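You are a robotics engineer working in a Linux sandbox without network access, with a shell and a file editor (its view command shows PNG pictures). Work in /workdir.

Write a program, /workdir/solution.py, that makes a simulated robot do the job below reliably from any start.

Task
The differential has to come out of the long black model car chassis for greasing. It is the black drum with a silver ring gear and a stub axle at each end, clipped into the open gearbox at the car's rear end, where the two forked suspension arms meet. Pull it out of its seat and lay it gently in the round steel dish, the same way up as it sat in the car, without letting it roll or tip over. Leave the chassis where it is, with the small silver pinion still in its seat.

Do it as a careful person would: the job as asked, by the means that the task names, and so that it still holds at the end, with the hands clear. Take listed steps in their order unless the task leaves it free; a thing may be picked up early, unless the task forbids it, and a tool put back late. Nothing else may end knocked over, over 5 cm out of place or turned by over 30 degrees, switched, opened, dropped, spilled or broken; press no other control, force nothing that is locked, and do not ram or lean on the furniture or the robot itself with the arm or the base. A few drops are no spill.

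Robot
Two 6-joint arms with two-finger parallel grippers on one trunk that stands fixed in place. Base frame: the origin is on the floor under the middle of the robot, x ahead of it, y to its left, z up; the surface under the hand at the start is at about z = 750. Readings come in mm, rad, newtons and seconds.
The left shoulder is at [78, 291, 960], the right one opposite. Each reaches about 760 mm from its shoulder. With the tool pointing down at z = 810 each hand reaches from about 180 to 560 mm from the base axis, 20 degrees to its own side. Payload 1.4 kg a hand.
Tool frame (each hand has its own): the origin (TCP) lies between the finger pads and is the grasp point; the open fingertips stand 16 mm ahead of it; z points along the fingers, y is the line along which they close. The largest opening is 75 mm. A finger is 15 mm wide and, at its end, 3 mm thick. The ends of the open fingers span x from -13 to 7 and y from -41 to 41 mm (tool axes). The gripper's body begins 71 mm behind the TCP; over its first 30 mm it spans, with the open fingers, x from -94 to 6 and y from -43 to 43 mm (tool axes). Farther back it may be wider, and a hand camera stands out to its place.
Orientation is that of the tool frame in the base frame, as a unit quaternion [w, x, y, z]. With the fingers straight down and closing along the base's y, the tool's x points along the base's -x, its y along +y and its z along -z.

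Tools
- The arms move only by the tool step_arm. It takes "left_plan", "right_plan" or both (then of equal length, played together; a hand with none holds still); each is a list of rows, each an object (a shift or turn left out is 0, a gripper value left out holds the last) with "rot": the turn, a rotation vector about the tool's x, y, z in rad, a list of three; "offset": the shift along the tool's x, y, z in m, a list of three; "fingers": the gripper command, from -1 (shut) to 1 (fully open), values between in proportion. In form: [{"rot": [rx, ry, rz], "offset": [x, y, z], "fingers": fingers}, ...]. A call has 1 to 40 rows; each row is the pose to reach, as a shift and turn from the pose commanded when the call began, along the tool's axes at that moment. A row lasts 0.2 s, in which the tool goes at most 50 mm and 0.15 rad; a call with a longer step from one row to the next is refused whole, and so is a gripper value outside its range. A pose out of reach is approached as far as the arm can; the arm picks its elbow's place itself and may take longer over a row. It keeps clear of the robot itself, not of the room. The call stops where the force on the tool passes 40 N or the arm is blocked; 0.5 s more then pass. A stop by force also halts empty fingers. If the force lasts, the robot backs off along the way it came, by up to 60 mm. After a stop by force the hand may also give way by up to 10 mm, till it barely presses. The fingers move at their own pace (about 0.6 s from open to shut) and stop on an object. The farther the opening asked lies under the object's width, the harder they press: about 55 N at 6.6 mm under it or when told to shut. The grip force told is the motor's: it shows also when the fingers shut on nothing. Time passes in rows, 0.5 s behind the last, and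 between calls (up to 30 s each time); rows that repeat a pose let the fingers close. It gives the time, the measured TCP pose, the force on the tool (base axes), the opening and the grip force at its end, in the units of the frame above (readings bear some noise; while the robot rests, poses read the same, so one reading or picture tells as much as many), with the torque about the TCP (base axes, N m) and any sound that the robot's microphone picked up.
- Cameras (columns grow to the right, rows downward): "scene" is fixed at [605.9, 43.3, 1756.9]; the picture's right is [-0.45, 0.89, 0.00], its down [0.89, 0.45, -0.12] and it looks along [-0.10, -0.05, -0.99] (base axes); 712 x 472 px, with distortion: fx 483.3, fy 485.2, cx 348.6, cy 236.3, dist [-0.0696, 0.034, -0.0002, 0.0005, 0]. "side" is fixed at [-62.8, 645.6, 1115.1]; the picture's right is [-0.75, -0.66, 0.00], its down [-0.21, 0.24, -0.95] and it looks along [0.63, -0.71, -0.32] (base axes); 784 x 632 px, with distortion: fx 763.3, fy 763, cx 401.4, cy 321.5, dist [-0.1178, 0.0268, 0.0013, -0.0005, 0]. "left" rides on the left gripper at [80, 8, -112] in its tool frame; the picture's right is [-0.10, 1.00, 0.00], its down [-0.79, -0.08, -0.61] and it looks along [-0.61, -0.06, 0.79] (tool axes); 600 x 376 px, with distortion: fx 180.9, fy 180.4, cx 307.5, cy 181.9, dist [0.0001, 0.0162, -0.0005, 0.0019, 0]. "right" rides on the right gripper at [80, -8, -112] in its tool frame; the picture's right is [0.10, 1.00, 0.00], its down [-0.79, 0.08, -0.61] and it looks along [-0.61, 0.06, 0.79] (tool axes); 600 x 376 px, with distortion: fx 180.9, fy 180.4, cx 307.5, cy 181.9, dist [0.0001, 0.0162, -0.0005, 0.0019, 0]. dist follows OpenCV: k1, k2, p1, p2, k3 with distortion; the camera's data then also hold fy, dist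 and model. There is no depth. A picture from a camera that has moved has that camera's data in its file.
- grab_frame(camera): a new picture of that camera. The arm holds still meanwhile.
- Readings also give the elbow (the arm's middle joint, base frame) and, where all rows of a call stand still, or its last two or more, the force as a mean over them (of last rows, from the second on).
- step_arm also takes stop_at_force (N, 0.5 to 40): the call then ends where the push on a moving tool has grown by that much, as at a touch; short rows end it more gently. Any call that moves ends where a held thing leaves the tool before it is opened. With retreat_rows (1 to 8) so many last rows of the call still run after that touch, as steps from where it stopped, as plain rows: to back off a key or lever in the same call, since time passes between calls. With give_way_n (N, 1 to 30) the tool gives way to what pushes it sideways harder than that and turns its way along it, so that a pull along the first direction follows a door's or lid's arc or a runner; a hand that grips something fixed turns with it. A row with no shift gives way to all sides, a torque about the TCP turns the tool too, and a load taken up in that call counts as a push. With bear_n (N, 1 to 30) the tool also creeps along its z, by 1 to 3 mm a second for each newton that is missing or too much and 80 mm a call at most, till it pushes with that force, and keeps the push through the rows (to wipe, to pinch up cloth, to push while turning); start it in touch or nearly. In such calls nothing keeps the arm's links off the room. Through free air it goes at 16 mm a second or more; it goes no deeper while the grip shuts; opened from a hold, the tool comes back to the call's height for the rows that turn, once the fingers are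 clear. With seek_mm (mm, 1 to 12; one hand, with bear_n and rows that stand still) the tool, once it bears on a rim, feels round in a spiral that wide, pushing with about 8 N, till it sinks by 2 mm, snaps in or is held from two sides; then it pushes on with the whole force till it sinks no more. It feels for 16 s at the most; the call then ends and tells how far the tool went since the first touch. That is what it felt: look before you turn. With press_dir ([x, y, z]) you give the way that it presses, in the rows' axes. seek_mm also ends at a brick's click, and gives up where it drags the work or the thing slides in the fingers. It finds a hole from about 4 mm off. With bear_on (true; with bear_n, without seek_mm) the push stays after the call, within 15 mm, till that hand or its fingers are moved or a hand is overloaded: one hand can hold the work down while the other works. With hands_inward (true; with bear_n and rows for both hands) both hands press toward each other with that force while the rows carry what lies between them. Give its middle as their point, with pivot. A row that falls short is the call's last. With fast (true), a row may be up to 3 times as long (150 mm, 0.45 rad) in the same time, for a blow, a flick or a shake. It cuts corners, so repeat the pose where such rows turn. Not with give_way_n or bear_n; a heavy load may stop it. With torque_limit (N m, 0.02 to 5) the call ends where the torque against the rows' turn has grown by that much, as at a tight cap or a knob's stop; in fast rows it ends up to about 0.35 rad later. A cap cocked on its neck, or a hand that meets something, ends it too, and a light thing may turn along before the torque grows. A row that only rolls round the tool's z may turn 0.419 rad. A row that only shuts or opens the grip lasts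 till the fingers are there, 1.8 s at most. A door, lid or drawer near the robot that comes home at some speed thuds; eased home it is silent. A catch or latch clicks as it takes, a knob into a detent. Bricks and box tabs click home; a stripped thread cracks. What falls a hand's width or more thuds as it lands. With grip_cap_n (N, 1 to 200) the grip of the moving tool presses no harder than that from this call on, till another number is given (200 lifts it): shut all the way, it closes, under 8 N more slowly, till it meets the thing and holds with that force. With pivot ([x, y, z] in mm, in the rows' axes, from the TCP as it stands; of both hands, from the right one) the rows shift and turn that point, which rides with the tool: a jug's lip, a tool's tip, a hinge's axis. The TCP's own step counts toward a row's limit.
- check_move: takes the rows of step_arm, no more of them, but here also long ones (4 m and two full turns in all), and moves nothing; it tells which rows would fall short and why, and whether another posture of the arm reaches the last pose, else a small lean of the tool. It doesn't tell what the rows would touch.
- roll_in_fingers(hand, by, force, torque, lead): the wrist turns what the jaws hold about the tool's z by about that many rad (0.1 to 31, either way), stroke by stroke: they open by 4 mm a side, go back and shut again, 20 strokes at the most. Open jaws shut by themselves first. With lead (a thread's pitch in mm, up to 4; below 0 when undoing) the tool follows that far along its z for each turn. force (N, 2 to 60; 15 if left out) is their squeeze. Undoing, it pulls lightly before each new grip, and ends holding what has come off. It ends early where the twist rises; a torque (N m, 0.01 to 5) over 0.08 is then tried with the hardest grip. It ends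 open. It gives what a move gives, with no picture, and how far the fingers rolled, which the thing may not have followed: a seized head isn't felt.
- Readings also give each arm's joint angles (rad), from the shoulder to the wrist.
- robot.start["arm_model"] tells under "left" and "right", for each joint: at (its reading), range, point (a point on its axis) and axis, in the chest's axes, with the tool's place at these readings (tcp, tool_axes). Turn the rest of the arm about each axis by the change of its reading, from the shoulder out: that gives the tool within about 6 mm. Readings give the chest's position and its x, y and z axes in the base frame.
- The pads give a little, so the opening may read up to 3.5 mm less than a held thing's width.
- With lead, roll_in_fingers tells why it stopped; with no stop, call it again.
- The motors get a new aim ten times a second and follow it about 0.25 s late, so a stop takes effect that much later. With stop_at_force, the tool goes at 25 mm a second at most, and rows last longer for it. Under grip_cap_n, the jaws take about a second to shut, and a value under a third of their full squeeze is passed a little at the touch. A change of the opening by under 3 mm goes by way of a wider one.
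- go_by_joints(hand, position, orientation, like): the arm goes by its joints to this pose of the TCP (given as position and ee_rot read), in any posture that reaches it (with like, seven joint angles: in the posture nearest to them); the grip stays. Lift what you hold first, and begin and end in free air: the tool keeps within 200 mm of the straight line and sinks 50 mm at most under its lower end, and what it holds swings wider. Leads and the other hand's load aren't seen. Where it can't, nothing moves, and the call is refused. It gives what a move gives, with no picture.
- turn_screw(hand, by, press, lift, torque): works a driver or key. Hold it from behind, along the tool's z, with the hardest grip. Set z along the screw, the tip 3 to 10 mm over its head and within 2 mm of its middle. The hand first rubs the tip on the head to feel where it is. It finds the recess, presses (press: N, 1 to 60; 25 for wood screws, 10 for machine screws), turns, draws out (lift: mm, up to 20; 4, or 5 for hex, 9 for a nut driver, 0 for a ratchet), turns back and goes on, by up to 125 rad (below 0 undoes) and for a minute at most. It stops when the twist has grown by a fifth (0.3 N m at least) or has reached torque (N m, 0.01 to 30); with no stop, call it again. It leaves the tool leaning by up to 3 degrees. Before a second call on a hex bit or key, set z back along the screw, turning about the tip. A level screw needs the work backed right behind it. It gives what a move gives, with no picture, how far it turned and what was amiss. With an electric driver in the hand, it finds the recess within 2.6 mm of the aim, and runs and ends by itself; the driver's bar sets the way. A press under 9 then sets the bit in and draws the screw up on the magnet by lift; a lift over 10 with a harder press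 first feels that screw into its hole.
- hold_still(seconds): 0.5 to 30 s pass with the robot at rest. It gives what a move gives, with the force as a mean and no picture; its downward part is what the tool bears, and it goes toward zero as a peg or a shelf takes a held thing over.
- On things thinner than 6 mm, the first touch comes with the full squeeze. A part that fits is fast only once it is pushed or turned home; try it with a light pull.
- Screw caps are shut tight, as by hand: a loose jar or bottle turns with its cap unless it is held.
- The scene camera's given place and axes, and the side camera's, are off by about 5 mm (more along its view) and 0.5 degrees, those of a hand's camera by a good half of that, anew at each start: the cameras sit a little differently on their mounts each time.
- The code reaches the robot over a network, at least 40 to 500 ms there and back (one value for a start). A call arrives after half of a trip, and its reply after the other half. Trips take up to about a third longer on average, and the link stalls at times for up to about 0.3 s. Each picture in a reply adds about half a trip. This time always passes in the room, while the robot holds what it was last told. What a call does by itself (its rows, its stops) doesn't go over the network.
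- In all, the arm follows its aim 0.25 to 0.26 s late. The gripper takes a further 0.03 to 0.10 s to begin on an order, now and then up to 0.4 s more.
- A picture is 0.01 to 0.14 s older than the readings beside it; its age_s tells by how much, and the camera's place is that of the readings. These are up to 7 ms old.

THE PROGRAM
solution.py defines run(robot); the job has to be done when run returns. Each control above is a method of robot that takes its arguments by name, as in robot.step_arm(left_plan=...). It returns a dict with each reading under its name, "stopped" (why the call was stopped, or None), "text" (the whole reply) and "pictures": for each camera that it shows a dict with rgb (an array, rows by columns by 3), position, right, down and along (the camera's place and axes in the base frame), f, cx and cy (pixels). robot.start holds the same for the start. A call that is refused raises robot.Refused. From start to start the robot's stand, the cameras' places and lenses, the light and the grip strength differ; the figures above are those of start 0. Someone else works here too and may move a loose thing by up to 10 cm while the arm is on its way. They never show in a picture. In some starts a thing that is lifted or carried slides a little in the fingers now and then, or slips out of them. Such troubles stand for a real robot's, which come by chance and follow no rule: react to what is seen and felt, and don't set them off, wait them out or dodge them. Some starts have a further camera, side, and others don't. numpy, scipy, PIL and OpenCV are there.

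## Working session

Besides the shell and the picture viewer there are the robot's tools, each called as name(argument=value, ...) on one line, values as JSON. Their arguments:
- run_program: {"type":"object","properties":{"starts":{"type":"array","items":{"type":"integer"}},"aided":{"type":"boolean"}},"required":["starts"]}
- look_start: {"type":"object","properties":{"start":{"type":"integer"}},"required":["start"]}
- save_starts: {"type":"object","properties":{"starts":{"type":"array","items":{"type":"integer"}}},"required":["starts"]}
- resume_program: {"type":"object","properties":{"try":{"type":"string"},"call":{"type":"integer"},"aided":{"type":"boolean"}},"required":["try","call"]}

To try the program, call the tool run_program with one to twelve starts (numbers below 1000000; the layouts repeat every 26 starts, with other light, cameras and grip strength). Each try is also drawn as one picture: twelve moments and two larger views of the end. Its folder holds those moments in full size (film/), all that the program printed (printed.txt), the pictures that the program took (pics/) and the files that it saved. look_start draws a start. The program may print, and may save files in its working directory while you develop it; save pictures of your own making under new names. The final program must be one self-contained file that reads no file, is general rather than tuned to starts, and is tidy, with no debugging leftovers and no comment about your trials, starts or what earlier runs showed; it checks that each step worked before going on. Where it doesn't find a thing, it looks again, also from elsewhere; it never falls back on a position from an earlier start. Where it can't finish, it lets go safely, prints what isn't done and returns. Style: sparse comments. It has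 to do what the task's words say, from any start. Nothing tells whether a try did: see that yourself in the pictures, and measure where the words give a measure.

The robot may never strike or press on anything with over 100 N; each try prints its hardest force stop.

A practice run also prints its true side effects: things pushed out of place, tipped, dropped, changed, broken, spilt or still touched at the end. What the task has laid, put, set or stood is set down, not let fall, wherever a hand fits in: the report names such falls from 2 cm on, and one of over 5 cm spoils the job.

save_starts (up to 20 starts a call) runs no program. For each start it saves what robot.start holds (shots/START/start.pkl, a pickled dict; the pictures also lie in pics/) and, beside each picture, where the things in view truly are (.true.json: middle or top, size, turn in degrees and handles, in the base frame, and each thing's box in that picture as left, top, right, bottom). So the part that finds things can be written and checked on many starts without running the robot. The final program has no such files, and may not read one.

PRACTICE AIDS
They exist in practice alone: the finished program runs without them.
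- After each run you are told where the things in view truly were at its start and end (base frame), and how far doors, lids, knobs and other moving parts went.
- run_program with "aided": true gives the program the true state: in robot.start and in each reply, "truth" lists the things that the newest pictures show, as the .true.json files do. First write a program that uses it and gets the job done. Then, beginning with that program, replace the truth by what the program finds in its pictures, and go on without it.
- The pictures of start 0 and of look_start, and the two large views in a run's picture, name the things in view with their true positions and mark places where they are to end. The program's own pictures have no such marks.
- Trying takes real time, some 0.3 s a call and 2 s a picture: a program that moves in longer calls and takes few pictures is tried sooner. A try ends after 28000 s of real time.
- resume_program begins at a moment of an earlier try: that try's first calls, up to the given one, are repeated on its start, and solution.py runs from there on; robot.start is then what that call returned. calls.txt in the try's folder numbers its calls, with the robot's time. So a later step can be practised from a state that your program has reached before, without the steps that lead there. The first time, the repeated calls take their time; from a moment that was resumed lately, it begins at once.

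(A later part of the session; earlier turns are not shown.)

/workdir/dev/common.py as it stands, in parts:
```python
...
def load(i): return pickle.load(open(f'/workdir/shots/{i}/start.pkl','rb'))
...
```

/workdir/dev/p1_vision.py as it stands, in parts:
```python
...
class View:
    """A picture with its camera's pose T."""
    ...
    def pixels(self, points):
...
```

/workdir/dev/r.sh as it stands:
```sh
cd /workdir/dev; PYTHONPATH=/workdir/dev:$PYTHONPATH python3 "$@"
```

run_program(starts=[105,106,107,108,109,110,111,114], aided=true)

```text
start 105: the program ran to its end; ended at 411 s after 291 calls; force stops 0; side effects: differential tipped; picture: runs/036_start105/film.png
truly, at the start (base frame, mm): model car chassis middle [592.0, 20.0, 766.0], turned -90.0 degrees; steel parts dish middle [280.0, 200.0, 760.0], turned -90.0 degrees; right suspension arm middle [402.0, -29.0, 779.0], turned to -0.0 degrees (shut 0.0, open 22.0); left suspension arm middle [403.0, 67.0, 777.0], turned to -0.0 degrees (shut 0.0, open 22.0); steel washer middle [298.0, 222.0, 755.0], turned -90.0 degrees; steel washer middle [277.0, 226.0, 755.0], turned -50.0 degrees; differential middle [406.0, 22.0, 782.0], turned -90.0 degrees; crown gear middle [406.0, 25.0, 782.0], turned to -0.0 degrees (shut 0.0, open 360.0); pinion shaft middle [431.0, 21.0, 782.0], turned to -0.0 degrees (shut 0.0, open 360.0); pinion in its bearings middle [432.0, 21.0, 782.0], turned -90.0 degrees; 2 mm black hex key middle [550.0, 125.0, 751.0], turned -102.0 degrees; small screwdriver middle [486.0, 364.0, 758.0], turned 7.0 degrees; white cap middle [560.0, 311.0, 758.0], turned 39.0 degrees; thread lock tube middle [579.0, 288.0, 756.0], turned 39.0 degrees; 3 mm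 silver hex key middle [462.0, 409.0, 751.0], turned -10.0 degrees; drive shaft middle [478.0, -340.0, 753.0], turned -94.0 degrees
truly, at the end (base frame, mm): model car chassis middle [592.0, 20.0, 766.0], turned -90.0 degrees; steel parts dish middle [280.0, 200.0, 760.0], turned -90.0 degrees; steel washer middle [277.0, 226.0, 755.0], turned -50.0 degrees; steel washer middle [298.0, 222.0, 755.0], turned -90.0 degrees; crown gear middle [284.0, 197.0, 769.0], turned to 1.3 degrees (shut 0.0, open 360.0); differential middle [282.0, 196.0, 768.0], turned -149.0 degrees; small screwdriver middle [486.0, 364.0, 758.0], turned 7.0 degrees; 3 mm silver hex key middle [462.0, 409.0, 751.0], turned -10.0 degrees; right suspension arm middle [401.0, -28.0, 779.0], turned to -0.0 degrees (shut 0.0, open 22.0); drive shaft middle [478.0, -340.0, 753.0], turned -94.0 degrees; hub carrier middle [418.0, -414.0, 766.0], turned -70.0 degrees; pinion shaft middle [431.0, 21.0, 782.0], turned to 3.1 degrees (shut 0.0, open 360.0); pinion in its bearings middle [432.0, 21.0, 782.0], turned -90.0 degrees; drive shaft middle [500.0, -340.0, 753.0], turned -84.0 degrees; white cap middle [560.0, 311.0, 758.0], turned 39.0 degrees; left suspension arm middle [403.0, 68.0, 777.0], turned to -0.0 degrees (shut 0.0, open 22.0)
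truly, parts that move: right suspension arm turns from 0 (shut) to 22 (open) degrees: -0 at the start, -0 to -0 on the way, -0 at the end; left suspension arm turns from 0 (shut) to 22 (open) degrees: -0 at the start, -0 to -0 on the way, -0 at the end; crown gear turns from 0 (shut) to 360 (open) degrees: -0 at the start, -1.5 to 1.3 on the way, 1.3 at the end; pinion shaft turns from 0 (shut) to 360 (open) degrees: -0 at the start, -0.3 to 3.1 on the way, 3.1 at the end; parts scale tare button slides from 0 (shut) to 2 (open) mm: -0 at the start, -0 to -0 on the way, -0 at the end
Trying again, as the left arm forced drop.
The differential lies in the dish.

start 106: the program ran to its end; ended at 317 s after 248 calls; force stops 0; side effects: none; picture: runs/036_start106/film.png
truly, at the start (base frame, mm): model car chassis middle [642.0, 20.0, 766.0], turned -90.0 degrees; steel parts dish middle [330.0, 200.0, 760.0], turned -90.0 degrees; steel washer middle [348.0, 222.0, 755.0], turned -90.0 degrees; steel washer middle [327.0, 226.0, 755.0], turned -50.0 degrees; left suspension arm middle [453.0, 67.0, 777.0], turned to -0.0 degrees (shut 0.0, open 22.0); crown gear middle [456.0, 25.0, 782.0], turned to -0.0 degrees (shut 0.0, open 360.0); differential middle [456.0, 22.0, 782.0], turned -90.0 degrees; pinion shaft middle [481.0, 21.0, 782.0], turned to -0.0 degrees (shut 0.0, open 360.0); pinion in its bearings middle [482.0, 21.0, 782.0], turned -90.0 degrees; right suspension arm middle [452.0, -29.0, 779.0], turned to -0.0 degrees (shut 0.0, open 22.0); small screwdriver middle [536.0, 364.0, 758.0], turned 7.0 degrees; 3 mm silver hex key middle [512.0, 409.0, 751.0], turned -10.0 degrees; 2 mm black hex key middle [600.0, 125.0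, 751.0], turned -102.0 degrees; white cap middle [610.0, 311.0, 758.0], turned 39.0 degrees; thread lock tube middle [629.0, 288.0, 756.0], turned 39.0 degrees; cocktail stick middle [673.0, 292.0, 751.0], turned -18.0 degrees
truly, at the end (base frame, mm): model car chassis middle [641.0, 21.0, 766.0], turned -90.0 degrees; steel parts dish middle [324.0, 198.0, 760.0], turned -90.0 degrees; steel washer middle [323.0, 224.0, 755.0], turned -51.0 degrees; crown gear middle [326.0, 200.0, 769.0], turned to 0.6 degrees (shut 0.0, open 360.0); steel washer middle [343.0, 220.0, 755.0], turned -90.0 degrees; differential middle [326.0, 198.0, 768.0], turned -87.0 degrees; small screwdriver middle [536.0, 364.0, 758.0], turned 7.0 degrees; 3 mm silver hex key middle [512.0, 409.0, 751.0], turned -10.0 degrees; right suspension arm middle [451.0, -27.0, 779.0], turned to -0.0 degrees (shut 0.0, open 22.0); wheel nut middle [465.0, -415.0, 780.0], turned -70.0 degrees; hub carrier middle [468.0, -414.0, 766.0], turned -70.0 degrees; drive shaft middle [528.0, -340.0, 753.0], turned -94.0 degrees; left suspension arm middle [452.0, 68.0, 777.0], turned to -0.0 degrees (shut 0.0, open 22.0); pinion shaft middle [481.0, 22.0, 782.0], turned to 7.6 degrees (shut 0.0, open 360.0); pinion in its bearings middle [482.0, 22.0, 782.0], turned -90.0 degrees; drive shaft middle [550.0, -340.0, 753.0], turned -84.0 degrees
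truly, parts that move: left suspension arm turns from 0 (shut) to 22 (open) degrees: -0 at the start, -0 to -0 on the way, -0 at the end; crown gear turns from 0 (shut) to 360 (open) degrees: -0 at the start, -1 to 3.9 on the way, 0.6 at the end; pinion shaft turns from 0 (shut) to 360 (open) degrees: -0 at the start, -0 to 7.6 on the way, 7.6 at the end; right suspension arm turns from 0 (shut) to 22 (open) degrees: -0 at the start, -0 to -0 on the way, -0 at the end; parts scale tare button slides from 0 (shut) to 2 (open) mm: -0 at the start, -0 to -0 on the way, -0 at the end
Trying again, as the left arm forced drop.
Trying again, as the left arm stopped in row 1 (left hand): the held thing left the tool.
The differential lies in the dish.

start 107: the program ran to its end; ended at 423 s after 268 calls; force stops 0; side effects: none; picture: runs/036_start107/film.png
truly, at the start (base frame, mm): model car chassis middle [642.0, 70.0, 766.0], turned -90.0 degrees; steel parts dish middle [330.0, 250.0, 760.0], turned -90.0 degrees; steel washer middle [348.0, 272.0, 755.0], turned -90.0 degrees; steel washer middle [327.0, 276.0, 755.0], turned -50.0 degrees; left suspension arm middle [453.0, 117.0, 777.0], turned to -0.0 degrees (shut 0.0, open 22.0); crown gear middle [456.0, 75.0, 782.0], turned to -0.0 degrees (shut 0.0, open 360.0); differential middle [456.0, 72.0, 782.0], turned -90.0 degrees; pinion shaft middle [481.0, 71.0, 782.0], turned to -0.0 degrees (shut 0.0, open 360.0); pinion in its bearings middle [482.0, 71.0, 782.0], turned -90.0 degrees; right suspension arm middle [452.0, 21.0, 779.0], turned to -0.0 degrees (shut 0.0, open 22.0); small screwdriver middle [536.0, 414.0, 758.0], turned 7.0 degrees; 2 mm black hex key middle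 [600.0, 175.0, 751.0], turned -102.0 degrees; wheel nut middle [465.0, -365.0, 780.0], turned -70.0 degrees; drive shaft middle [528.0, -290.0, 753.0], turned -94.0 degrees; 3 mm silver hex key middle [512.0, 459.0, 751.0], turned -10.0 degrees; hub carrier middle [468.0, -364.0, 766.0], turned -70.0 degrees
truly, at the end (base frame, mm): model car chassis middle [642.0, 70.0, 766.0], turned -90.0 degrees; steel parts dish middle [329.0, 249.0, 760.0], turned -89.0 degrees; steel washer middle [327.0, 275.0, 755.0], turned -49.0 degrees; crown gear middle [333.0, 250.0, 769.0], turned to 0.9 degrees (shut 0.0, open 360.0); differential middle [333.0, 247.0, 768.0], turned -89.0 degrees; steel washer middle [348.0, 271.0, 755.0], turned -89.0 degrees; small screwdriver middle [533.0, 425.0, 758.0], turned 17.0 degrees; wheel nut middle [465.0, -365.0, 780.0], turned -70.0 degrees; 3 mm silver hex key middle [513.0, 460.0, 751.0], turned -11.0 degrees; hub carrier middle [468.0, -364.0, 766.0], turned -70.0 degrees; left suspension arm middle [452.0, 117.0, 777.0], turned to -0.0 degrees (shut 0.0, open 22.0); drive shaft middle [528.0, -290.0, 753.0], turned -94.0 degrees; right suspension arm middle [451.0, 21.0, 779.0], turned to -0.0 degrees (shut 0.0, open 22.0); wheel nut middle [465.0, -410.0, 780.0], turned -120.0 degrees; hub carrier middle [467.0, -412.0, 766.0], turned -120.0 degrees; drive shaft middle [550.0, -290.0, 753.0], turned -84.0 degrees
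truly, parts that move: left suspension arm turns from 0 (shut) to 22 (open) degrees: -0 at the start, -0 to -0 on the way, -0 at the end; crown gear turns from 0 (shut) to 360 (open) degrees: -0 at the start, -0.4 to 0.9 on the way, 0.9 at the end; pinion shaft turns from 0 (shut) to 360 (open) degrees: -0 at the start, -0 to 0.3 on the way, 0.2 at the end; right suspension arm turns from 0 (shut) to 22 (open) degrees: -0 at the start, -0 to -0 on the way, -0 at the end; parts scale tare button slides from 0 (shut) to 2 (open) mm: -0 at the start, -0 to -0 on the way, -0 at the end
Trying again, as the left arm forced drop.
Trying again, as the left arm stopped in row 13 (left hand): the held thing left the tool.
Trying again, as the left arm stopped in row 7 (left hand): the held thing left the tool.
The differential lies in the dish.

start 108: the program ran to its end; ended at 270 s after 202 calls; force stops 0; side effects: none; picture: runs/036_start108/film.png
truly, at the start (base frame, mm): model car chassis middle [592.0, 20.0, 766.0], turned -90.0 degrees; steel parts dish middle [280.0, 200.0, 760.0], turned -90.0 degrees; right suspension arm middle [402.0, -29.0, 779.0], turned to -0.0 degrees (shut 0.0, open 22.0); differential middle [406.0, 22.0, 782.0], turned -90.0 degrees; crown gear middle [406.0, 25.0, 782.0], turned to -0.0 degrees (shut 0.0, open 360.0); pinion shaft middle [431.0, 21.0, 782.0], turned to -0.0 degrees (shut 0.0, open 360.0); pinion in its bearings middle [432.0, 21.0, 782.0], turned -90.0 degrees; steel washer middle [298.0, 222.0, 755.0], turned -90.0 degrees; steel washer middle [277.0, 226.0, 755.0], turned -50.0 degrees; left suspension arm middle [403.0, 67.0, 777.0], turned to -0.0 degrees (shut 0.0, open 22.0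); drive shaft middle [478.0, -340.0, 753.0], turned -94.0 degrees; drive shaft middle [500.0, -340.0, 753.0], turned -84.0 degrees; wheel nut middle [415.0, -415.0, 780.0], turned -70.0 degrees; hub carrier middle [418.0, -414.0, 766.0], turned -70.0 degrees; model rear wing middle [590.0, -350.0, 781.0], turned -6.0 degrees; 2 mm black hex key middle [550.0, 125.0, 751.0], turned -102.0 degrees
truly, at the end (base frame, mm): model car chassis middle [591.0, 22.0, 766.0], turned -90.0 degrees; steel parts dish middle [280.0, 200.0, 760.0], turned -90.0 degrees; steel washer middle [277.0, 226.0, 755.0], turned -50.0 degrees; steel washer middle [298.0, 222.0, 755.0], turned -90.0 degrees; crown gear middle [288.0, 198.0, 769.0], turned to 2.7 degrees (shut 0.0, open 360.0); differential middle [286.0, 197.0, 768.0], turned -149.0 degrees; small screwdriver middle [486.0, 364.0, 758.0], turned 7.0 degrees; 3 mm silver hex key middle [462.0, 409.0, 751.0], turned -10.0 degrees; right suspension arm middle [401.0, -27.0, 779.0], turned to -0.0 degrees (shut 0.0, open 22.0); drive shaft middle [478.0, -340.0, 753.0], turned -94.0 degrees; hub carrier middle [418.0, -414.0, 766.0], turned -70.0 degrees; pinion shaft middle [430.0, 23.0, 782.0], turned to 6.5 degrees (shut 0.0, open 360.0); pinion in its bearings middle [431.0, 23.0, 782.0], turned -90.0 degrees; drive shaft middle [500.0, -340.0, 753.0], turned -84.0 degrees; white cap middle [560.0, 311.0, 758.0], turned 39.0 degrees; left suspension arm middle [402.0, 69.0, 777.0], turned to -0.0 degrees (shut 0.0, open 22.0)
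truly, parts that move: right suspension arm turns from 0 (shut) to 22 (open) degrees: -0 at the start, -0 to -0 on the way, -0 at the end; crown gear turns from 0 (shut) to 360 (open) degrees: -0 at the start, -0.8 to 2.7 on the way, 2.7 at the end; pinion shaft turns from 0 (shut) to 360 (open) degrees: -0 at the start, -0 to 6.5 on the way, 6.5 at the end; left suspension arm turns from 0 (shut) to 22 (open) degrees: -0 at the start, -0 to -0 on the way, -0 at the end
Trying again, as the left arm forced drop.
The differential lies in the dish.

start 109: the program ran to its end; ended at 264 s after 169 calls; force stops 0; side effects: none; picture: runs/036_start109/film.png
truly, at the start (base frame, mm): model car chassis middle [642.0, 20.0, 766.0], turned -90.0 degrees; steel parts dish middle [330.0, 200.0, 760.0], turned -90.0 degrees; right suspension arm middle [452.0, -29.0, 779.0], turned to -0.0 degrees (shut 0.0, open 22.0); differential middle [456.0, 22.0, 782.0], turned -90.0 degrees; crown gear middle [456.0, 25.0, 782.0], turned to -0.0 degrees (shut 0.0, open 360.0); steel washer middle [327.0, 226.0, 755.0], turned -50.0 degrees; steel washer middle [348.0, 222.0, 755.0], turned -90.0 degrees; pinion shaft middle [481.0, 21.0, 782.0], turned to -0.0 degrees (shut 0.0, open 360.0); pinion in its bearings middle [482.0, 21.0, 782.0], turned -90.0 degrees; left suspension arm middle [453.0, 67.0, 777.0], turned to -0.0 degrees (shut 0.0, open 22.0); drive shaft middle [528.0, -340.0, 753.0], turned -94.0 degrees; drive shaft middle [550.0, -340.0, 753.0], turned -84.0 degrees; small screwdriver middle [536.0, 364.0, 758.0], turned 7.0 degrees; hub carrier middle [468.0, -414.0, 766.0], turned -70.0 degrees; 2 mm black hex key middle [600.0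, 125.0, 751.0], turned -102.0 degrees; 3 mm silver hex key middle [512.0, 409.0, 751.0], turned -10.0 degrees
truly, at the end (base frame, mm): model car chassis middle [642.0, 20.0, 766.0], turned -90.0 degrees; steel parts dish middle [330.0, 200.0, 760.0], turned -90.0 degrees; steel washer middle [327.0, 226.0, 755.0], turned -50.0 degrees; crown gear middle [331.0, 203.0, 769.0], turned to 1.6 degrees (shut 0.0, open 360.0); steel washer middle [348.0, 222.0, 755.0], turned -90.0 degrees; differential middle [331.0, 200.0, 768.0], turned -88.0 degrees; small screwdriver middle [536.0, 364.0, 758.0], turned 7.0 degrees; 3 mm silver hex key middle [512.0, 409.0, 751.0], turned -10.0 degrees; right suspension arm middle [451.0, -28.0, 779.0], turned to -0.0 degrees (shut 0.0, open 22.0); hub carrier middle [468.0, -414.0, 766.0], turned -70.0 degrees; drive shaft middle [528.0, -340.0, 753.0], turned -94.0 degrees; pinion shaft middle [481.0, 21.0, 782.0], turned to 0.3 degrees (shut 0.0, open 360.0); pinion in its bearings middle [482.0, 21.0, 782.0], turned -90.0 degrees; left suspension arm middle [453.0, 68.0, 777.0], turned to -0.0 degrees (shut 0.0, open 22.0); drive shaft middle [550.0, -340.0, 753.0], turned -84.0 degrees; parts scale tare button middle [479.0, 595.0, 769.0], slid to -0.0 (shut 0.0, open 2.0)
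truly, parts that move: right suspension arm turns from 0 (shut) to 22 (open) degrees: -0 at the start, -0 to -0 on the way, -0 at the end; crown gear turns from 0 (shut) to 360 (open) degrees: -0 at the start, -0 to 1.6 on the way, 1.6 at the end; pinion shaft turns from 0 (shut) to 360 (open) degrees: -0 at the start, -0 to 0.4 on the way, 0.3 at the end; left suspension arm turns from 0 (shut) to 22 (open) degrees: -0 at the start, -0 to -0 on the way, -0 at the end; parts scale tare button slides from 0 (shut) to 2 (open) mm: -0 at the start, -0 to -0 on the way, -0 at the end
Trying again, as the left arm forced drop.
The differential lies in the dish.

start 110: the program ran to its end; ended at 346 s after 236 calls; force stops 0; side effects: differential tipped; picture: runs/036_start110/film.png
truly, at the start (base frame, mm): model car chassis middle [642.0, 70.0, 766.0], turned -90.0 degrees; steel parts dish middle [330.0, 250.0, 760.0], turned -90.0 degrees; steel washer middle [348.0, 272.0, 755.0], turned -90.0 degrees; steel washer middle [327.0, 276.0, 755.0], turned -50.0 degrees; left suspension arm middle [453.0, 117.0, 777.0], turned to -0.0 degrees (shut 0.0, open 22.0); right suspension arm middle [452.0, 21.0, 779.0], turned to -0.0 degrees (shut 0.0, open 22.0); crown gear middle [456.0, 75.0, 782.0], turned to -0.0 degrees (shut 0.0, open 360.0); differential middle [456.0, 72.0, 782.0], turned -90.0 degrees; pinion shaft middle [481.0, 71.0, 782.0], turned to -0.0 degrees (shut 0.0, open 360.0); pinion in its bearings middle [482.0, 71.0, 782.0], turned -90.0 degrees; small screwdriver middle [536.0, 414.0, 758.0], turned 7.0 degrees; 3 mm silver hex key middle [512.0, 459.0, 751.0], turned -10.0 degrees; 2 mm black hex key middle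 [600.0, 175.0, 751.0], turned -102.0 degrees; white cap middle [610.0, 361.0, 758.0], turned 39.0 degrees; thread lock tube middle [629.0, 338.0, 756.0], turned 39.0 degrees; drive shaft middle [528.0, -290.0, 753.0], turned -94.0 degrees
truly, at the end (base frame, mm): model car chassis middle [642.0, 70.0, 766.0], turned -90.0 degrees; steel parts dish middle [330.0, 250.0, 760.0], turned -90.0 degrees; steel washer middle [327.0, 276.0, 755.0], turned -50.0 degrees; crown gear middle [336.0, 252.0, 769.0], turned to -0.3 degrees (shut 0.0, open 360.0); differential middle [337.0, 249.0, 768.0], turned -88.0 degrees; steel washer middle [348.0, 272.0, 755.0], turned -90.0 degrees; small screwdriver middle [536.0, 414.0, 758.0], turned 7.0 degrees; wheel nut middle [465.0, -365.0, 780.0], turned -70.0 degrees; 3 mm silver hex key middle [512.0, 459.0, 751.0], turned -10.0 degrees; hub carrier middle [468.0, -364.0, 766.0], turned -70.0 degrees; left suspension arm middle [452.0, 117.0, 777.0], turned to -0.0 degrees (shut 0.0, open 22.0); right suspension arm middle [451.0, 21.0, 779.0], turned to -0.0 degrees (shut 0.0, open 22.0); drive shaft middle [528.0, -290.0, 753.0], turned -94.0 degrees; wheel nut middle [465.0, -410.0, 780.0], turned -120.0 degrees; hub carrier middle [467.0, -412.0, 766.0], turned -120.0 degrees; drive shaft middle [550.0, -290.0, 753.0], turned -84.0 degrees
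truly, parts that move: left suspension arm turns from 0 (shut) to 22 (open) degrees: -0 at the start, -0 to -0 on the way, -0 at the end; right suspension arm turns from 0 (shut) to 22 (open) degrees: -0 at the start, -0 to -0 on the way, -0 at the end; crown gear turns from 0 (shut) to 360 (open) degrees: -0 at the start, -0.5 to -0 on the way, -0.3 at the end; pinion shaft turns from 0 (shut) to 360 (open) degrees: -0 at the start, -1.3 to -0 on the way, -1.3 at the end; parts scale tare button slides from 0 (shut) to 2 (open) mm: -0 at the start, -0 to -0 on the way, -0 at the end
Trying again, as the left arm forced drop.
Trying again, as the fingers have missed their hold.
Trying again, as the fingers have missed their hold.
The differential lies in the dish.

start 111: the program ran to its end; ended at 231 s after 170 calls; force stops 0; side effects: none; picture: runs/036_start111/film.png
truly, at the start (base frame, mm): model car chassis middle [592.0, 20.0, 766.0], turned -90.0 degrees; steel parts dish middle [280.0, 200.0, 760.0], turned -90.0 degrees; steel washer middle [298.0, 222.0, 755.0], turned -90.0 degrees; steel washer middle [277.0, 226.0, 755.0], turned -50.0 degrees; left suspension arm middle [403.0, 67.0, 777.0], turned to -0.0 degrees (shut 0.0, open 22.0); crown gear middle [406.0, 25.0, 782.0], turned to -0.0 degrees (shut 0.0, open 360.0); differential middle [406.0, 22.0, 782.0], turned -90.0 degrees; pinion shaft middle [431.0, 21.0, 782.0], turned to -0.0 degrees (shut 0.0, open 360.0); pinion in its bearings middle [432.0, 21.0, 782.0], turned -90.0 degrees; right suspension arm middle [402.0, -29.0, 779.0], turned to -0.0 degrees (shut 0.0, open 22.0); 2 mm black hex key middle [550.0, 125.0, 751.0], turned -102.0 degrees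; small screwdriver middle [486.0, 364.0, 758.0], turned 7.0 degrees; 3 mm silver hex key middle [462.0, 409.0, 751.0], turned -10.0 degrees; white cap middle [560.0, 311.0, 758.0], turned 39.0 degrees; thread lock tube middle [579.0, 288.0, 756.0], turned 39.0 degrees; drive shaft middle [478.0, -340.0, 753.0], turned -94.0 degrees
truly, at the end (base frame, mm): model car chassis middle [592.0, 20.0, 766.0], turned -90.0 degrees; steel parts dish middle [281.0, 200.0, 760.0], turned -90.0 degrees; steel washer middle [278.0, 226.0, 755.0], turned -50.0 degrees; steel washer middle [299.0, 222.0, 755.0], turned -90.0 degrees; crown gear middle [285.0, 198.0, 769.0], turned to 0.3 degrees (shut 0.0, open 360.0); differential middle [282.0, 197.0, 768.0], turned -148.0 degrees; small screwdriver middle [486.0, 364.0, 758.0], turned 7.0 degrees; 3 mm silver hex key middle [462.0, 409.0, 751.0], turned -10.0 degrees; right suspension arm middle [401.0, -28.0, 779.0], turned to -0.0 degrees (shut 0.0, open 22.0); drive shaft middle [478.0, -340.0, 753.0], turned -94.0 degrees; hub carrier middle [418.0, -414.0, 766.0], turned -70.0 degrees; drive shaft middle [500.0, -340.0, 753.0], turned -84.0 degrees; pinion shaft middle [431.0, 21.0, 782.0], turned to -0.0 degrees (shut 0.0, open 360.0); pinion in its bearings middle [432.0, 21.0, 782.0], turned -90.0 degrees; white cap middle [560.0, 311.0, 758.0], turned 39.0 degrees; left suspension arm middle [403.0, 68.0, 777.0], turned to -0.0 degrees (shut 0.0, open 22.0)
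truly, parts that move: left suspension arm turns from 0 (shut) to 22 (open) degrees: -0 at the start, -0 to -0 on the way, -0 at the end; crown gear turns from 0 (shut) to 360 (open) degrees: -0 at the start, -0 to 0.3 on the way, 0.3 at the end; pinion shaft turns from 0 (shut) to 360 (open) degrees: -0 at the start, -0 to 0.1 on the way, -0 at the end; right suspension arm turns from 0 (shut) to 22 (open) degrees: -0 at the start, -0 to -0 on the way, -0 at the end; parts scale tare button slides from 0 (shut) to 2 (open) mm: -0 at the start, -0 to -0 on the way, -0 at the end
Trying again, as the left arm forced drop.
The differential lies in the dish.

start 114: the program ran to its end; ended at 253 s after 153 calls; force stops 0; side effects: none; picture: runs/036_start114/film.png
truly, at the start (base frame, mm): model car chassis middle [592.0, 20.0, 766.0], turned -90.0 degrees; steel parts dish middle [280.0, 200.0, 760.0], turned -90.0 degrees; left suspension arm middle [403.0, 67.0, 777.0], turned to -0.0 degrees (shut 0.0, open 22.0); steel washer middle [298.0, 222.0, 755.0], turned -90.0 degrees; steel washer middle [277.0, 226.0, 755.0], turned -50.0 degrees; crown gear middle [406.0, 25.0, 782.0], turned to -0.0 degrees (shut 0.0, open 360.0); differential middle [406.0, 22.0, 782.0], turned -90.0 degrees; pinion shaft middle [431.0, 21.0, 782.0], turned to -0.0 degrees (shut 0.0, open 360.0); pinion in its bearings middle [432.0, 21.0, 782.0], turned -90.0 degrees; right suspension arm middle [402.0, -29.0, 779.0], turned to -0.0 degrees (shut 0.0, open 22.0); 2 mm black hex key middle [550.0, 125.0, 751.0], turned -102.0 degrees; small screwdriver middle [486.0, 364.0, 758.0], turned 7.0 degrees; white cap middle [560.0, 311.0, 758.0], turned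 39.0 degrees; thread lock tube middle [579.0, 288.0, 756.0], turned 39.0 degrees; 3 mm silver hex key middle [462.0, 409.0, 751.0], turned -10.0 degrees; drive cup middle [654.0, 182.0, 756.0], turned 47.0 degrees
truly, at the end (base frame, mm): model car chassis middle [592.0, 20.0, 766.0], turned -90.0 degrees; steel parts dish middle [280.0, 199.0, 760.0], turned -90.0 degrees; steel washer middle [278.0, 225.0, 755.0], turned -50.0 degrees; steel washer middle [299.0, 221.0, 755.0], turned -90.0 degrees; crown gear middle [286.0, 197.0, 769.0], turned to 1.8 degrees (shut 0.0, open 360.0); differential middle [284.0, 195.0, 768.0], turned -149.0 degrees; small screwdriver middle [486.0, 364.0, 758.0], turned 7.0 degrees; 3 mm silver hex key middle [462.0, 409.0, 751.0], turned -10.0 degrees; right suspension arm middle [402.0, -29.0, 779.0], turned to -0.0 degrees (shut 0.0, open 22.0); wheel nut middle [415.0, -415.0, 780.0], turned -70.0 degrees; drive shaft middle [478.0, -340.0, 753.0], turned -94.0 degrees; pinion shaft middle [431.0, 21.0, 782.0], turned to 0.0 degrees (shut 0.0, open 360.0); pinion in its bearings middle [432.0, 21.0, 782.0], turned -90.0 degrees; hub carrier middle [418.0, -414.0, 766.0], turned -70.0 degrees; white cap middle [560.0, 311.0, 758.0], turned 39.0 degrees; drive shaft middle [500.0, -340.0, 753.0], turned -84.0 degrees
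truly, parts that move: left suspension arm turns from 0 (shut) to 22 (open) degrees: -0 at the start, -0 to -0 on the way, -0 at the end; crown gear turns from 0 (shut) to 360 (open) degrees: -0 at the start, -0 to 1.8 on the way, 1.8 at the end; pinion shaft turns from 0 (shut) to 360 (open) degrees: -0 at the start, -0.1 to 0.1 on the way, 0 at the end; right suspension arm turns from 0 (shut) to 22 (open) degrees: -0 at the start, -0 to -0 on the way, -0 at the end
Trying again, as the left arm forced drop.
The differential lies in the dish.
```

```bash
cd /workdir; for r in 105 110 106 107; do echo == $r; grep "DROP\|TROUBLE\|PERCH\|fetch\|clasped\|ROLL\| end \| rest \|sights\| yaw \|aside" runs/036_start$r/notes.txt | cut -c1-190; done; grep -h "ROLL" runs/036_start{108,109,111,114}/notes.txt
```

```text
== 105
42.3 GRIP 61.6 [-0.2, -0.1, 0.1, 0.6, 0.1, -0.4] TRUE [406  22 782] yaw 0 rise 0 roll 0
67.2 yaw -60 0.0 
67.2 DROP at 8 of 11 
71.5 TROUBLE the left arm forced drop TRUE [297  -7 770] yaw 52 rise 13 roll 141
83.3 changes [[305.0, -41.0, 769.0], [403.0, 35.0, 769.0]] [0.2549999952316284, 0.061000000685453415] TRUE [303 -44 764] yaw 65 rise 16 roll 36
88.0 rest [16.6, 10.8, 65.5, 296.4, -47.2, 774.2] rolled -175.6 -173.49 TRUE [303 -44 764] yaw 65 rise 16 roll 36
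88.0 fetch 6 [17, 16, 15, 14] 
102.2 PICK [-0.5, 0.1, 0.0, 0.9, -0.1, 1.5] TRUE [303 -44 764] yaw 65 rise 16 roll 36
104.1 clasped 32.0 TRUE [304 -43 764] yaw 63 rise 16 roll 40
104.1 yaw 0 -162.0 
139.4 aside [-0.3, -0.1, 0.1, -0.3, -0.1, -5.1] TRUE [381 279 765] yaw -3 rise 10 roll 54
148.6 rest [6.5, -0.3, -4.4, 381.3, 271.2, 765.0] rolled 14.83 -145.24 TRUE [381 276 764] yaw -2 rise 16 roll 54
161.7 ROLL -116.24 False TRUE [381 276 764] yaw -2 rise 16 roll 54
161.7 sights [(137, 27), (126, 2), (114, 2), (104, -1), (96, 0), (88, 1)] 
177.3 PICK [0.1, -0.7, 0.0, 1.3, -1.2, 2.2] TRUE [381 276 764] yaw -2 rise 16 roll 54
179.2 clasped 61.6 TRUE [381 275 764] yaw -3 rise 17 roll 51
179.2 yaw 0 -66.0 
203.4 aside [0.2, 0.4, -0.1, -0.7, 0.7, -3.2] TRUE [381 282 765] yaw -2 rise 11 roll 110
210.6 rest [9.6, -0.3, -3.0, 379.7, 275.9, 766.4] rolled 11.23 -52.08 TRUE [381 279 764] yaw -2 rise 16 roll 111
224.6 ROLL -50.08 False TRUE [381 279 764] yaw -2 rise 16 roll 111
224.6 sights [(44, -3), (33, -1), (22, -1), (11, -1), (3, -1), (-5, -1)] 
239.8 PICK [-0.1, -0.3, 0.2, 1.9, -0.8, 2.4] TRUE [381 279 764] yaw -2 rise 16 roll 111
241.8 clasped 61.6 TRUE [380 277 764] yaw -4 rise 16 roll 110
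241.8 yaw 0 0.0 
264.4 aside [0.1, 0.2, -0.1, 1.0, 0.3, -2.3] TRUE [378 282 765] yaw -1 rise 10 roll 160
271.7 rest [13.5, 0.0, 0.2, 375.9, 274.5, 768.7] rolled 2.42 4.94 TRUE [378 277 764] yaw -1 rise 16 roll 161
285.1 ROLL -26.06 False TRUE [378 277 764] yaw -1 rise 16 roll 161
285.1 sights [(-13, 2), (-24, 4), (-36, 0), (-46, -1), (-54, -5), (-63, -4)] 
300.5 PICK [-0.5, -0.0, 0.2, 0.4, -0.1, 2.4] TRUE [378 277 764] yaw -1 rise 16 roll 161
302.5 clasped 61.2 TRUE [378 278 764] yaw -2 rise 17 roll 161
302.5 yaw 0 0.0 
327.7 aside [0.2, -0.4, -0.4, -3.3, -0.6, -2.2] TRUE [384 281 765] yaw -1 rise 10 roll -164
334.6 rest [13.0, -0.3, -2.3, 383.3, 274.5, 768.7] rolled 10.03 11.87 TRUE [385 278 764] yaw -2 rise 16 roll -164
348.4 ROLL 21.87 True TRUE [385 278 764] yaw -2 rise 16 roll -164
348.4 sights [(-22, 0), (-32, 1), (-43, 57), (-54, 28), (-62, 1), (-69, 1)] 
365.1 PICK [-0.1, 0.1, -0.1, 0.6, 0.8, -1.9] TRUE [385 278 764] yaw -2 rise 16 roll -164
367.0 clasped 61.6 TRUE [385 278 764] yaw -2 rise 16 roll -164
367.0 yaw -60 0.0 
396.2 laid [9.3, -0.1, 0.1, 1.4, 3.0, -0.0] TRUE [284 199 769] yaw -58 rise 10 roll 175
402.9 rest [10.9, -6.3, -59.8, 275.3, 193.8, 770.2] rolled 4.27 3.38 TRUE [282 196 768] yaw -59 rise 16 roll -179
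410.5 end (np.float64(4.0), np.True_, np.False_, np.True_) TRUE [282 196 768] yaw -59 rise 16 roll -179
== 110
41.8 GRIP 61.6 [0.4, 0.3, 0.2, -1.5, 0.3, -1.1] TRUE [456  72 782] yaw 0 rise 0 roll 0
66.7 yaw 0 0.0 
71.7 DROP at 14 of 22 
75.7 TROUBLE the left arm forced drop TRUE [378 163 764] yaw -55 rise 16 roll 168
88.0 changes [[384.0, 151.0, 769.0], [458.0, 95.0, 769.0], [298.0, 427.0, 769.0]] [0.2809999883174896, 0.03500000014901161, 0.027000000700354576] TRUE [384 150 764] yaw -74 rise 16 roll -128
92.3 rest [13.7, -10.6, -74.9, 383.1, 146.0, 769.7] rolled 202.63 -158.16 TRUE [384 150 764] yaw -74 rise 16 roll -128
92.3 fetch -24 [5, 3, 11, 14] 
106.8 PICK [0.1, -0.0, 0.2, 0.2, 1.7, -2.5] TRUE [384 150 764] yaw -74 rise 16 roll -128
108.8 TROUBLE the fingers have missed their hold TRUE [392 146 764] yaw -76 rise 17 roll -108
119.4 changes [[387.0, 166.0, 769.0], [459.0, 96.0, 769.0]] [0.39100000262260437, 0.050999999046325684] TRUE [383 165 764] yaw -50 rise 17 roll 161
123.6 rest [13.5, -6.5, -51.4, 381.1, 162.2, 769.7] rolled -63.12 138.72 TRUE [383 165 764] yaw -50 rise 17 roll 161
123.6 fetch -24 [7, 16, 14, 14] 
141.2 PICK [-0.2, 0.0, -0.4, -1.7, -1.3, -2.4] TRUE [383 165 764] yaw -50 rise 17 roll 161
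143.2 TROUBLE the fingers have missed their hold TRUE [370 180 764] yaw -12 rise 16 roll -104
153.2 changes [[377.0, 182.0, 769.0], [459.0, 96.0, 769.0], [301.0, 384.0, 769.0]] [0.43299999833106995, 0.050999999046325684, 0.019999999552965164, 0.010999999940395355] TRUE [369 181 764] 
157.4 rest [14.6, -1.6, -12.5, 367.6, 177.7, 769.2] rolled -103.58 35.14 TRUE [369 181 764] yaw -11 rise 17 roll -109
157.4 fetch -6 [17, 16, 15, 14] 
174.3 PICK [-0.1, 0.2, -0.1, -1.1, -0.3, -2.4] TRUE [369 181 764] yaw -11 rise 17 roll -109
176.3 clasped 28.5 TRUE [370 180 764] yaw -11 rise 17 roll -110
176.3 yaw 0 24.0 
204.5 aside [-0.2, 0.5, -0.0, 0.0, -0.4, -1.0] TRUE [385 381 765] yaw 2 rise 10 roll -121
213.5 rest [13.3, 0.1, 0.9, 382.8, 376.4, 766.1] rolled -3.6 20.09 TRUE [384 376 764] yaw 2 rise 16 roll -126
226.4 ROLL 59.09 False TRUE [384 376 764] yaw 2 rise 16 roll -126
226.4 sights [(-30, 33), (-41, 4), (-53, 0), (-63, 1), (-72, 1), (-80, -2)] 
242.9 PICK [-0.2, -0.2, -0.0, 1.2, -0.9, 0.8] TRUE [384 376 764] yaw 2 rise 16 roll -126
244.8 clasped 61.2 TRUE [384 376 764] yaw 2 rise 16 roll -125
244.8 yaw 0 9.0 
267.3 aside [-0.4, -1.4, 0.2, -4.5, 2.0, 1.9] TRUE [391 381 766] yaw 0 rise 8 roll -179
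275.0 rest [15.2, -0.3, -2.1, 388.7, 376.8, 766.9] rolled 5.21 12.32 TRUE [390 375 764] yaw 0 rise 16 roll -179
288.4 ROLL 0.32 True TRUE [390 375 764] yaw 0 rise 16 roll -179
288.4 sights [(-23, -1), (-34, -2), (-45, -3), (-56, 17), (-65, 85), (-73, 53)] 
301.9 PICK [0.2, -0.0, -0.2, 0.8, 0.3, 0.5] TRUE [390 375 764] yaw 0 rise 16 roll -179
303.9 clasped 61.6 TRUE [390 374 764] yaw -1 rise 16 roll -179
303.9 yaw 0 0.0 
332.7 laid [9.4, -0.4, -0.1, 3.4, 1.4, 0.7] TRUE [336 252 769] yaw 1 rise 10 roll 179
339.4 rest [16.6, 0.1, 1.0, 334.3, 246.4, 773.4] rolled -3.72 -4.66 TRUE [337 249 768] yaw 1 rise 16 roll -176
345.6 end (np.float64(0.0), np.True_, np.False_, np.True_) TRUE [337 249 768] yaw 1 rise 16 roll -176
== 106
40.0 GRIP 61.4 [-0.1, 0.0, 0.1, 0.1, 0.2, -2.6] TRUE [456  22 782] yaw 0 rise 0 roll 0
64.6 yaw 0 0.0 
71.8 DROP at 2 of 21 
73.2 TROUBLE the left arm forced drop TRUE [361  18 764] yaw 0 rise 16 roll 0
84.7 changes [[367.0, 5.0, 769.0], [461.0, 25.0, 769.0]] [0.3400000035762787, 0.05400000140070915] TRUE [361  18 764] yaw 0 rise 16 roll 0
88.3 rest [11.3, 0.1, 0.8, 361.5, -8.9, 771.0] rolled 0.31 -4.97 TRUE [361  18 764] yaw 0 rise 16 roll 0
88.3 fetch -24 [6, 12, 9, 14] 
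103.5 PICK [0.0, -0.1, -0.1, -0.0, 0.2, -0.1] TRUE [361  18 764] yaw 0 rise 16 roll 0
105.3 clasped 10.4 TRUE [362  18 764] yaw 1 rise 16 roll 0
105.3 yaw 0 0.0 
108.6 TROUBLE the left arm stopped in row 1 (left hand): the held thing left the tool TRUE [350 -21 764] yaw 1 rise 16 roll -15
120.9 changes [[356.0, -33.0, 769.0], [462.0, 25.0, 769.0], [324.0, -209.0, 769.0]] [0.3240000009536743, 0.054999999701976776, 0.03200000151991844] TRUE [350 -21 764] yaw 1 rise 16 roll -15
124.7 rest [10.3, 0.2, 2.3, 347.9, -49.0, 772.4] rolled -2.38 -6.47 TRUE [350 -21 764] yaw 1 rise 16 roll -15
124.7 fetch 6 [17, 16, 15, 14] 
138.9 PICK [-0.4, -0.0, 0.2, 0.7, -0.3, 1.8] TRUE [350 -21 764] yaw 1 rise 16 roll -15
140.7 clasped 32.2 TRUE [351 -21 764] yaw 0 rise 16 roll -14
140.7 yaw 0 0.0 
175.1 aside [-0.1, -0.1, 0.1, 0.2, 2.1, 5.8] TRUE [378 291 766] yaw -1 rise 6 roll -19
183.7 rest [13.8, 1.4, 11.6, 371.2, 282.2, 768.6] rolled -27.65 -32.83 TRUE [368 282 764] yaw 10 rise 16 roll -52
194.4 ROLL -49.83 False TRUE [368 282 764] yaw 10 rise 16 roll -52
194.4 sights [(27, 3), (16, 0), (3, 3), (-9, 3), (-21, 7), (-30, 2)] 
207.7 PICK [-0.5, -1.4, 0.3, 5.9, -1.6, 2.0] TRUE [368 282 764] yaw 10 rise 16 roll -52
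209.5 clasped 61.4 TRUE [368 279 764] yaw 10 rise 17 roll -52
209.5 yaw 0 0.0 
245.8 aside [0.1, 0.5, 0.4, -4.0, -2.0, 20.9] TRUE [373 292 765] yaw 0 rise 10 roll -9
252.0 rest [14.2, -0.3, -2.8, 376.8, 286.7, 766.8] rolled 10.38 5.85 TRUE [374 288 764] yaw -3 rise 16 roll 1
263.1 ROLL -7.15 True TRUE [374 288 764] yaw -3 rise 16 roll 1
263.1 sights [(-15, -3), (-27, -2), (-41, -11), (-53, -12), (-64, 74), (-73, 73)] 
275.9 PICK [-0.1, 0.1, -0.0, 0.9, -0.0, -0.4] TRUE [374 288 764] yaw -3 rise 16 roll 1
277.6 clasped 61.4 TRUE [374 286 764] yaw -3 rise 17 roll 0
277.6 yaw 0 0.0 
305.3 laid [8.9, -0.2, 0.0, 1.3, 2.2, -0.1] TRUE [327 200 769] yaw 2 rise 10 roll 0
311.2 rest [10.9, 0.1, 0.7, 328.7, 179.3, 780.0] rolled 2.04 -3.25 TRUE [326 198 768] yaw 2 rise 16 roll 4
316.5 end (np.float64(0.0), np.True_, np.False_, np.True_) TRUE [326 198 768] yaw 2 rise 16 roll 4
== 107
43.1 GRIP 61.4 [0.1, 0.2, -0.2, 0.6, 0.1, -0.6] TRUE [456  71 782] yaw 0 rise 0 roll 0
70.5 yaw 0 0.0 
72.5 DROP at 5 of 10 
74.7 TROUBLE the left arm forced drop TRUE [416  72 796] yaw 0 rise 17 roll 0
86.7 changes [[419.0, 86.0, 769.0]] [0.257999986410141] TRUE [416  72 796] yaw 0 rise 17 roll 0
114.2 PERCH 4 0.55 [-38.7  -0.9  14.3] -0.72 15.71 TRUE [-40   0  14] yaw 0 rise 17 roll 0
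114.2 fetch 24 [8, 15, 3, 6] 
141.8 PICK [0.0, -0.2, 0.2, 1.6, 0.1, -1.3] TRUE [416  72 796] yaw 0 rise 17 roll 0
143.8 clasped 8.9 TRUE [416  70 796] yaw 0 rise 16 roll 0
143.8 yaw 0 0.0 
181.3 aside [-0.7, 0.1, 0.3, 1.0, 4.2, 2.0] TRUE [408 347 765] yaw -1 rise 9 roll 4
191.1 rest [13.4, -0.3, -2.7, 406.7, 342.8, 767.6] rolled 1.55 0.17 TRUE [406 340 764] yaw 0 rise 16 roll 0
206.1 ROLL -1.83 True TRUE [406 340 764] yaw 0 rise 16 roll 0
206.1 sights [(-8, -1), (-20, -1), (-33, 0), (-43, 0), (-52, 79), (-61, 64)] 
223.5 PICK [-0.2, -0.1, -0.3, 1.4, -0.3, 0.4] TRUE [406 340 764] yaw 0 rise 16 roll 0
225.5 clasped 61.4 TRUE [406 339 764] yaw 0 rise 17 roll 0
225.5 yaw 0 0.0 
232.8 TROUBLE the left arm stopped in row 13 (left hand): the held thing left the tool TRUE [468 435 764] yaw 116 rise 16 roll 19
243.0 changes [[468.0, 423.0, 769.0], [458.0, 87.0, 769.0], [224.0, 449.0, 769.0]] [0.11299999803304672, 0.02500000037252903, 0.02199999988079071, 0.01899999938905239] TRUE [468 435 764] yaw
247.5 rest [8.5, 13.5, 114.9, 469.9, 435.8, 769.3] rolled -317.12 41.57 TRUE [468 435 764] yaw 116 rise 16 roll 19
247.5 fetch 6 [17, 16, 15, 14] 
267.2 PICK [0.1, 0.2, 0.2, -0.4, 1.6, 4.6] TRUE [468 435 764] yaw 116 rise 16 roll 19
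269.1 clasped 32.2 TRUE [471 436 765] yaw 117 rise 18 roll 24
269.1 yaw 0 30.0 
272.4 TROUBLE the left arm stopped in row 7 (left hand): the held thing left the tool TRUE [471 434 764] yaw 114 rise 16 roll 20
282.1 changes [[366.0, 447.0, 769.0], [478.0, 427.0, 769.0], [254.0, 531.0, 769.0]] [0.46000000834465027, 0.27399998903274536, 0.13500000536441803, 0.10599999874830246, 0.05000000074505806] 
290.3 rest [8.9, 13.4, 111.9, 473.6, 435.8, 767.5] rolled 8.33 50.07 TRUE [471 434 764] yaw 114 rise 16 roll 20
290.3 fetch 6 [17, 16, 15, 14] 
307.9 PICK [-0.2, -0.0, -0.3, 0.1, 0.1, 3.2] TRUE [471 434 764] yaw 114 rise 16 roll 20
309.8 clasped 32.2 TRUE [473 433 767] yaw 113 rise 17 roll 29
309.8 yaw 0 39.0 
336.7 aside [0.1, 0.2, -0.2, -0.6, -0.7, -0.6] TRUE [402 346 765] yaw -1 rise 11 roll 24
346.5 rest [13.4, -0.4, -3.2, 401.4, 344.7, 767.8] rolled 3.67 42.17 TRUE [402 343 764] yaw 0 rise 16 roll 19
361.2 ROLL 17.17 True TRUE [402 343 764] yaw 0 rise 16 roll 19
361.2 sights [(-50, 4), (-60, 0), (-73, 46), (-84, 82), (-93, -2), (-102, 0)] 
378.9 PICK [0.3, -0.0, 0.1, -0.7, 0.8, -1.5] TRUE [402 343 764] yaw 0 rise 16 roll 19
380.9 clasped 61.4 TRUE [402 343 764] yaw 0 rise 16 roll 19
380.9 yaw 0 0.0 
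408.9 laid [9.3, -0.6, 0.1, 2.1, 2.2, 0.6] TRUE [333 251 769] yaw 1 rise 9 roll 0
415.9 rest [12.6, -0.5, -4.8, 330.8, 241.8, 773.8] rolled 7.84 6.59 TRUE [333 247 768] yaw 1 rise 16 roll 0
422.3 end (np.float64(0.0), np.True_, np.False_, np.True_) TRUE [333 247 768] yaw 1 rise 16 roll 0
154.8 ROLL 83.67 False TRUE [386 250 764] yaw 2 rise 16 roll 71
213.3 ROLL 16.56 True TRUE [395 255 764] yaw 1 rise 16 roll 19
205.1 ROLL 3.2 True TRUE [380 320 764] yaw -1 rise 16 roll 0
176.8 ROLL 4.38 True TRUE [373 288 764] yaw -2 rise 16 roll 0
183.3 ROLL 18.22 True TRUE [378 281 764] yaw -5 rise 16 roll 16
```

```bash
cd /workdir; cat > /tmp/c.py <<'E'
from vis import *
import cv2
rows=[]
for r in ('036_start106','036_start110','036_start107','036_start105'):
    L=pickle.load(open('/workdir/runs/%s/log.pkl'%r,'rb'))
    k=[i for i,e in enumerate(L) if e['kind']=='note' and e['a'][0]=='ROLL'][-1]
    fr=[]
    for i in range(k,0,-1):
        e=L[i]
        if e['kind']=='note' and e['a'][0]=='diff':
            j=max(q for q in range(i) if L[q]['kind']=='grab_frame')
            p=L[j]['reply']['pictures']['left']; v=View(p); uv=v.pixels(e['T'][:3,3][None])[0]
            im=cv2.getRectSubPix(p['rgb'],(100,70),tuple(map(float,uv)))
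            im=(255*(im/255.)**0.55).astype(np.uint8)
            fr.append(cv2.resize(im,None,fx=4,fy=4,interpolation=cv2.INTER_CUBIC))
            if len(fr)==6: break
    rows.append(np.hstack([fr[0],fr[2],fr[3],fr[5]]))
cv2.imwrite('/tmp/cmp.png',np.vstack(rows)[...,::-1])
E
bash dev/r.sh /tmp/c.py
```

```text
(no output)
```

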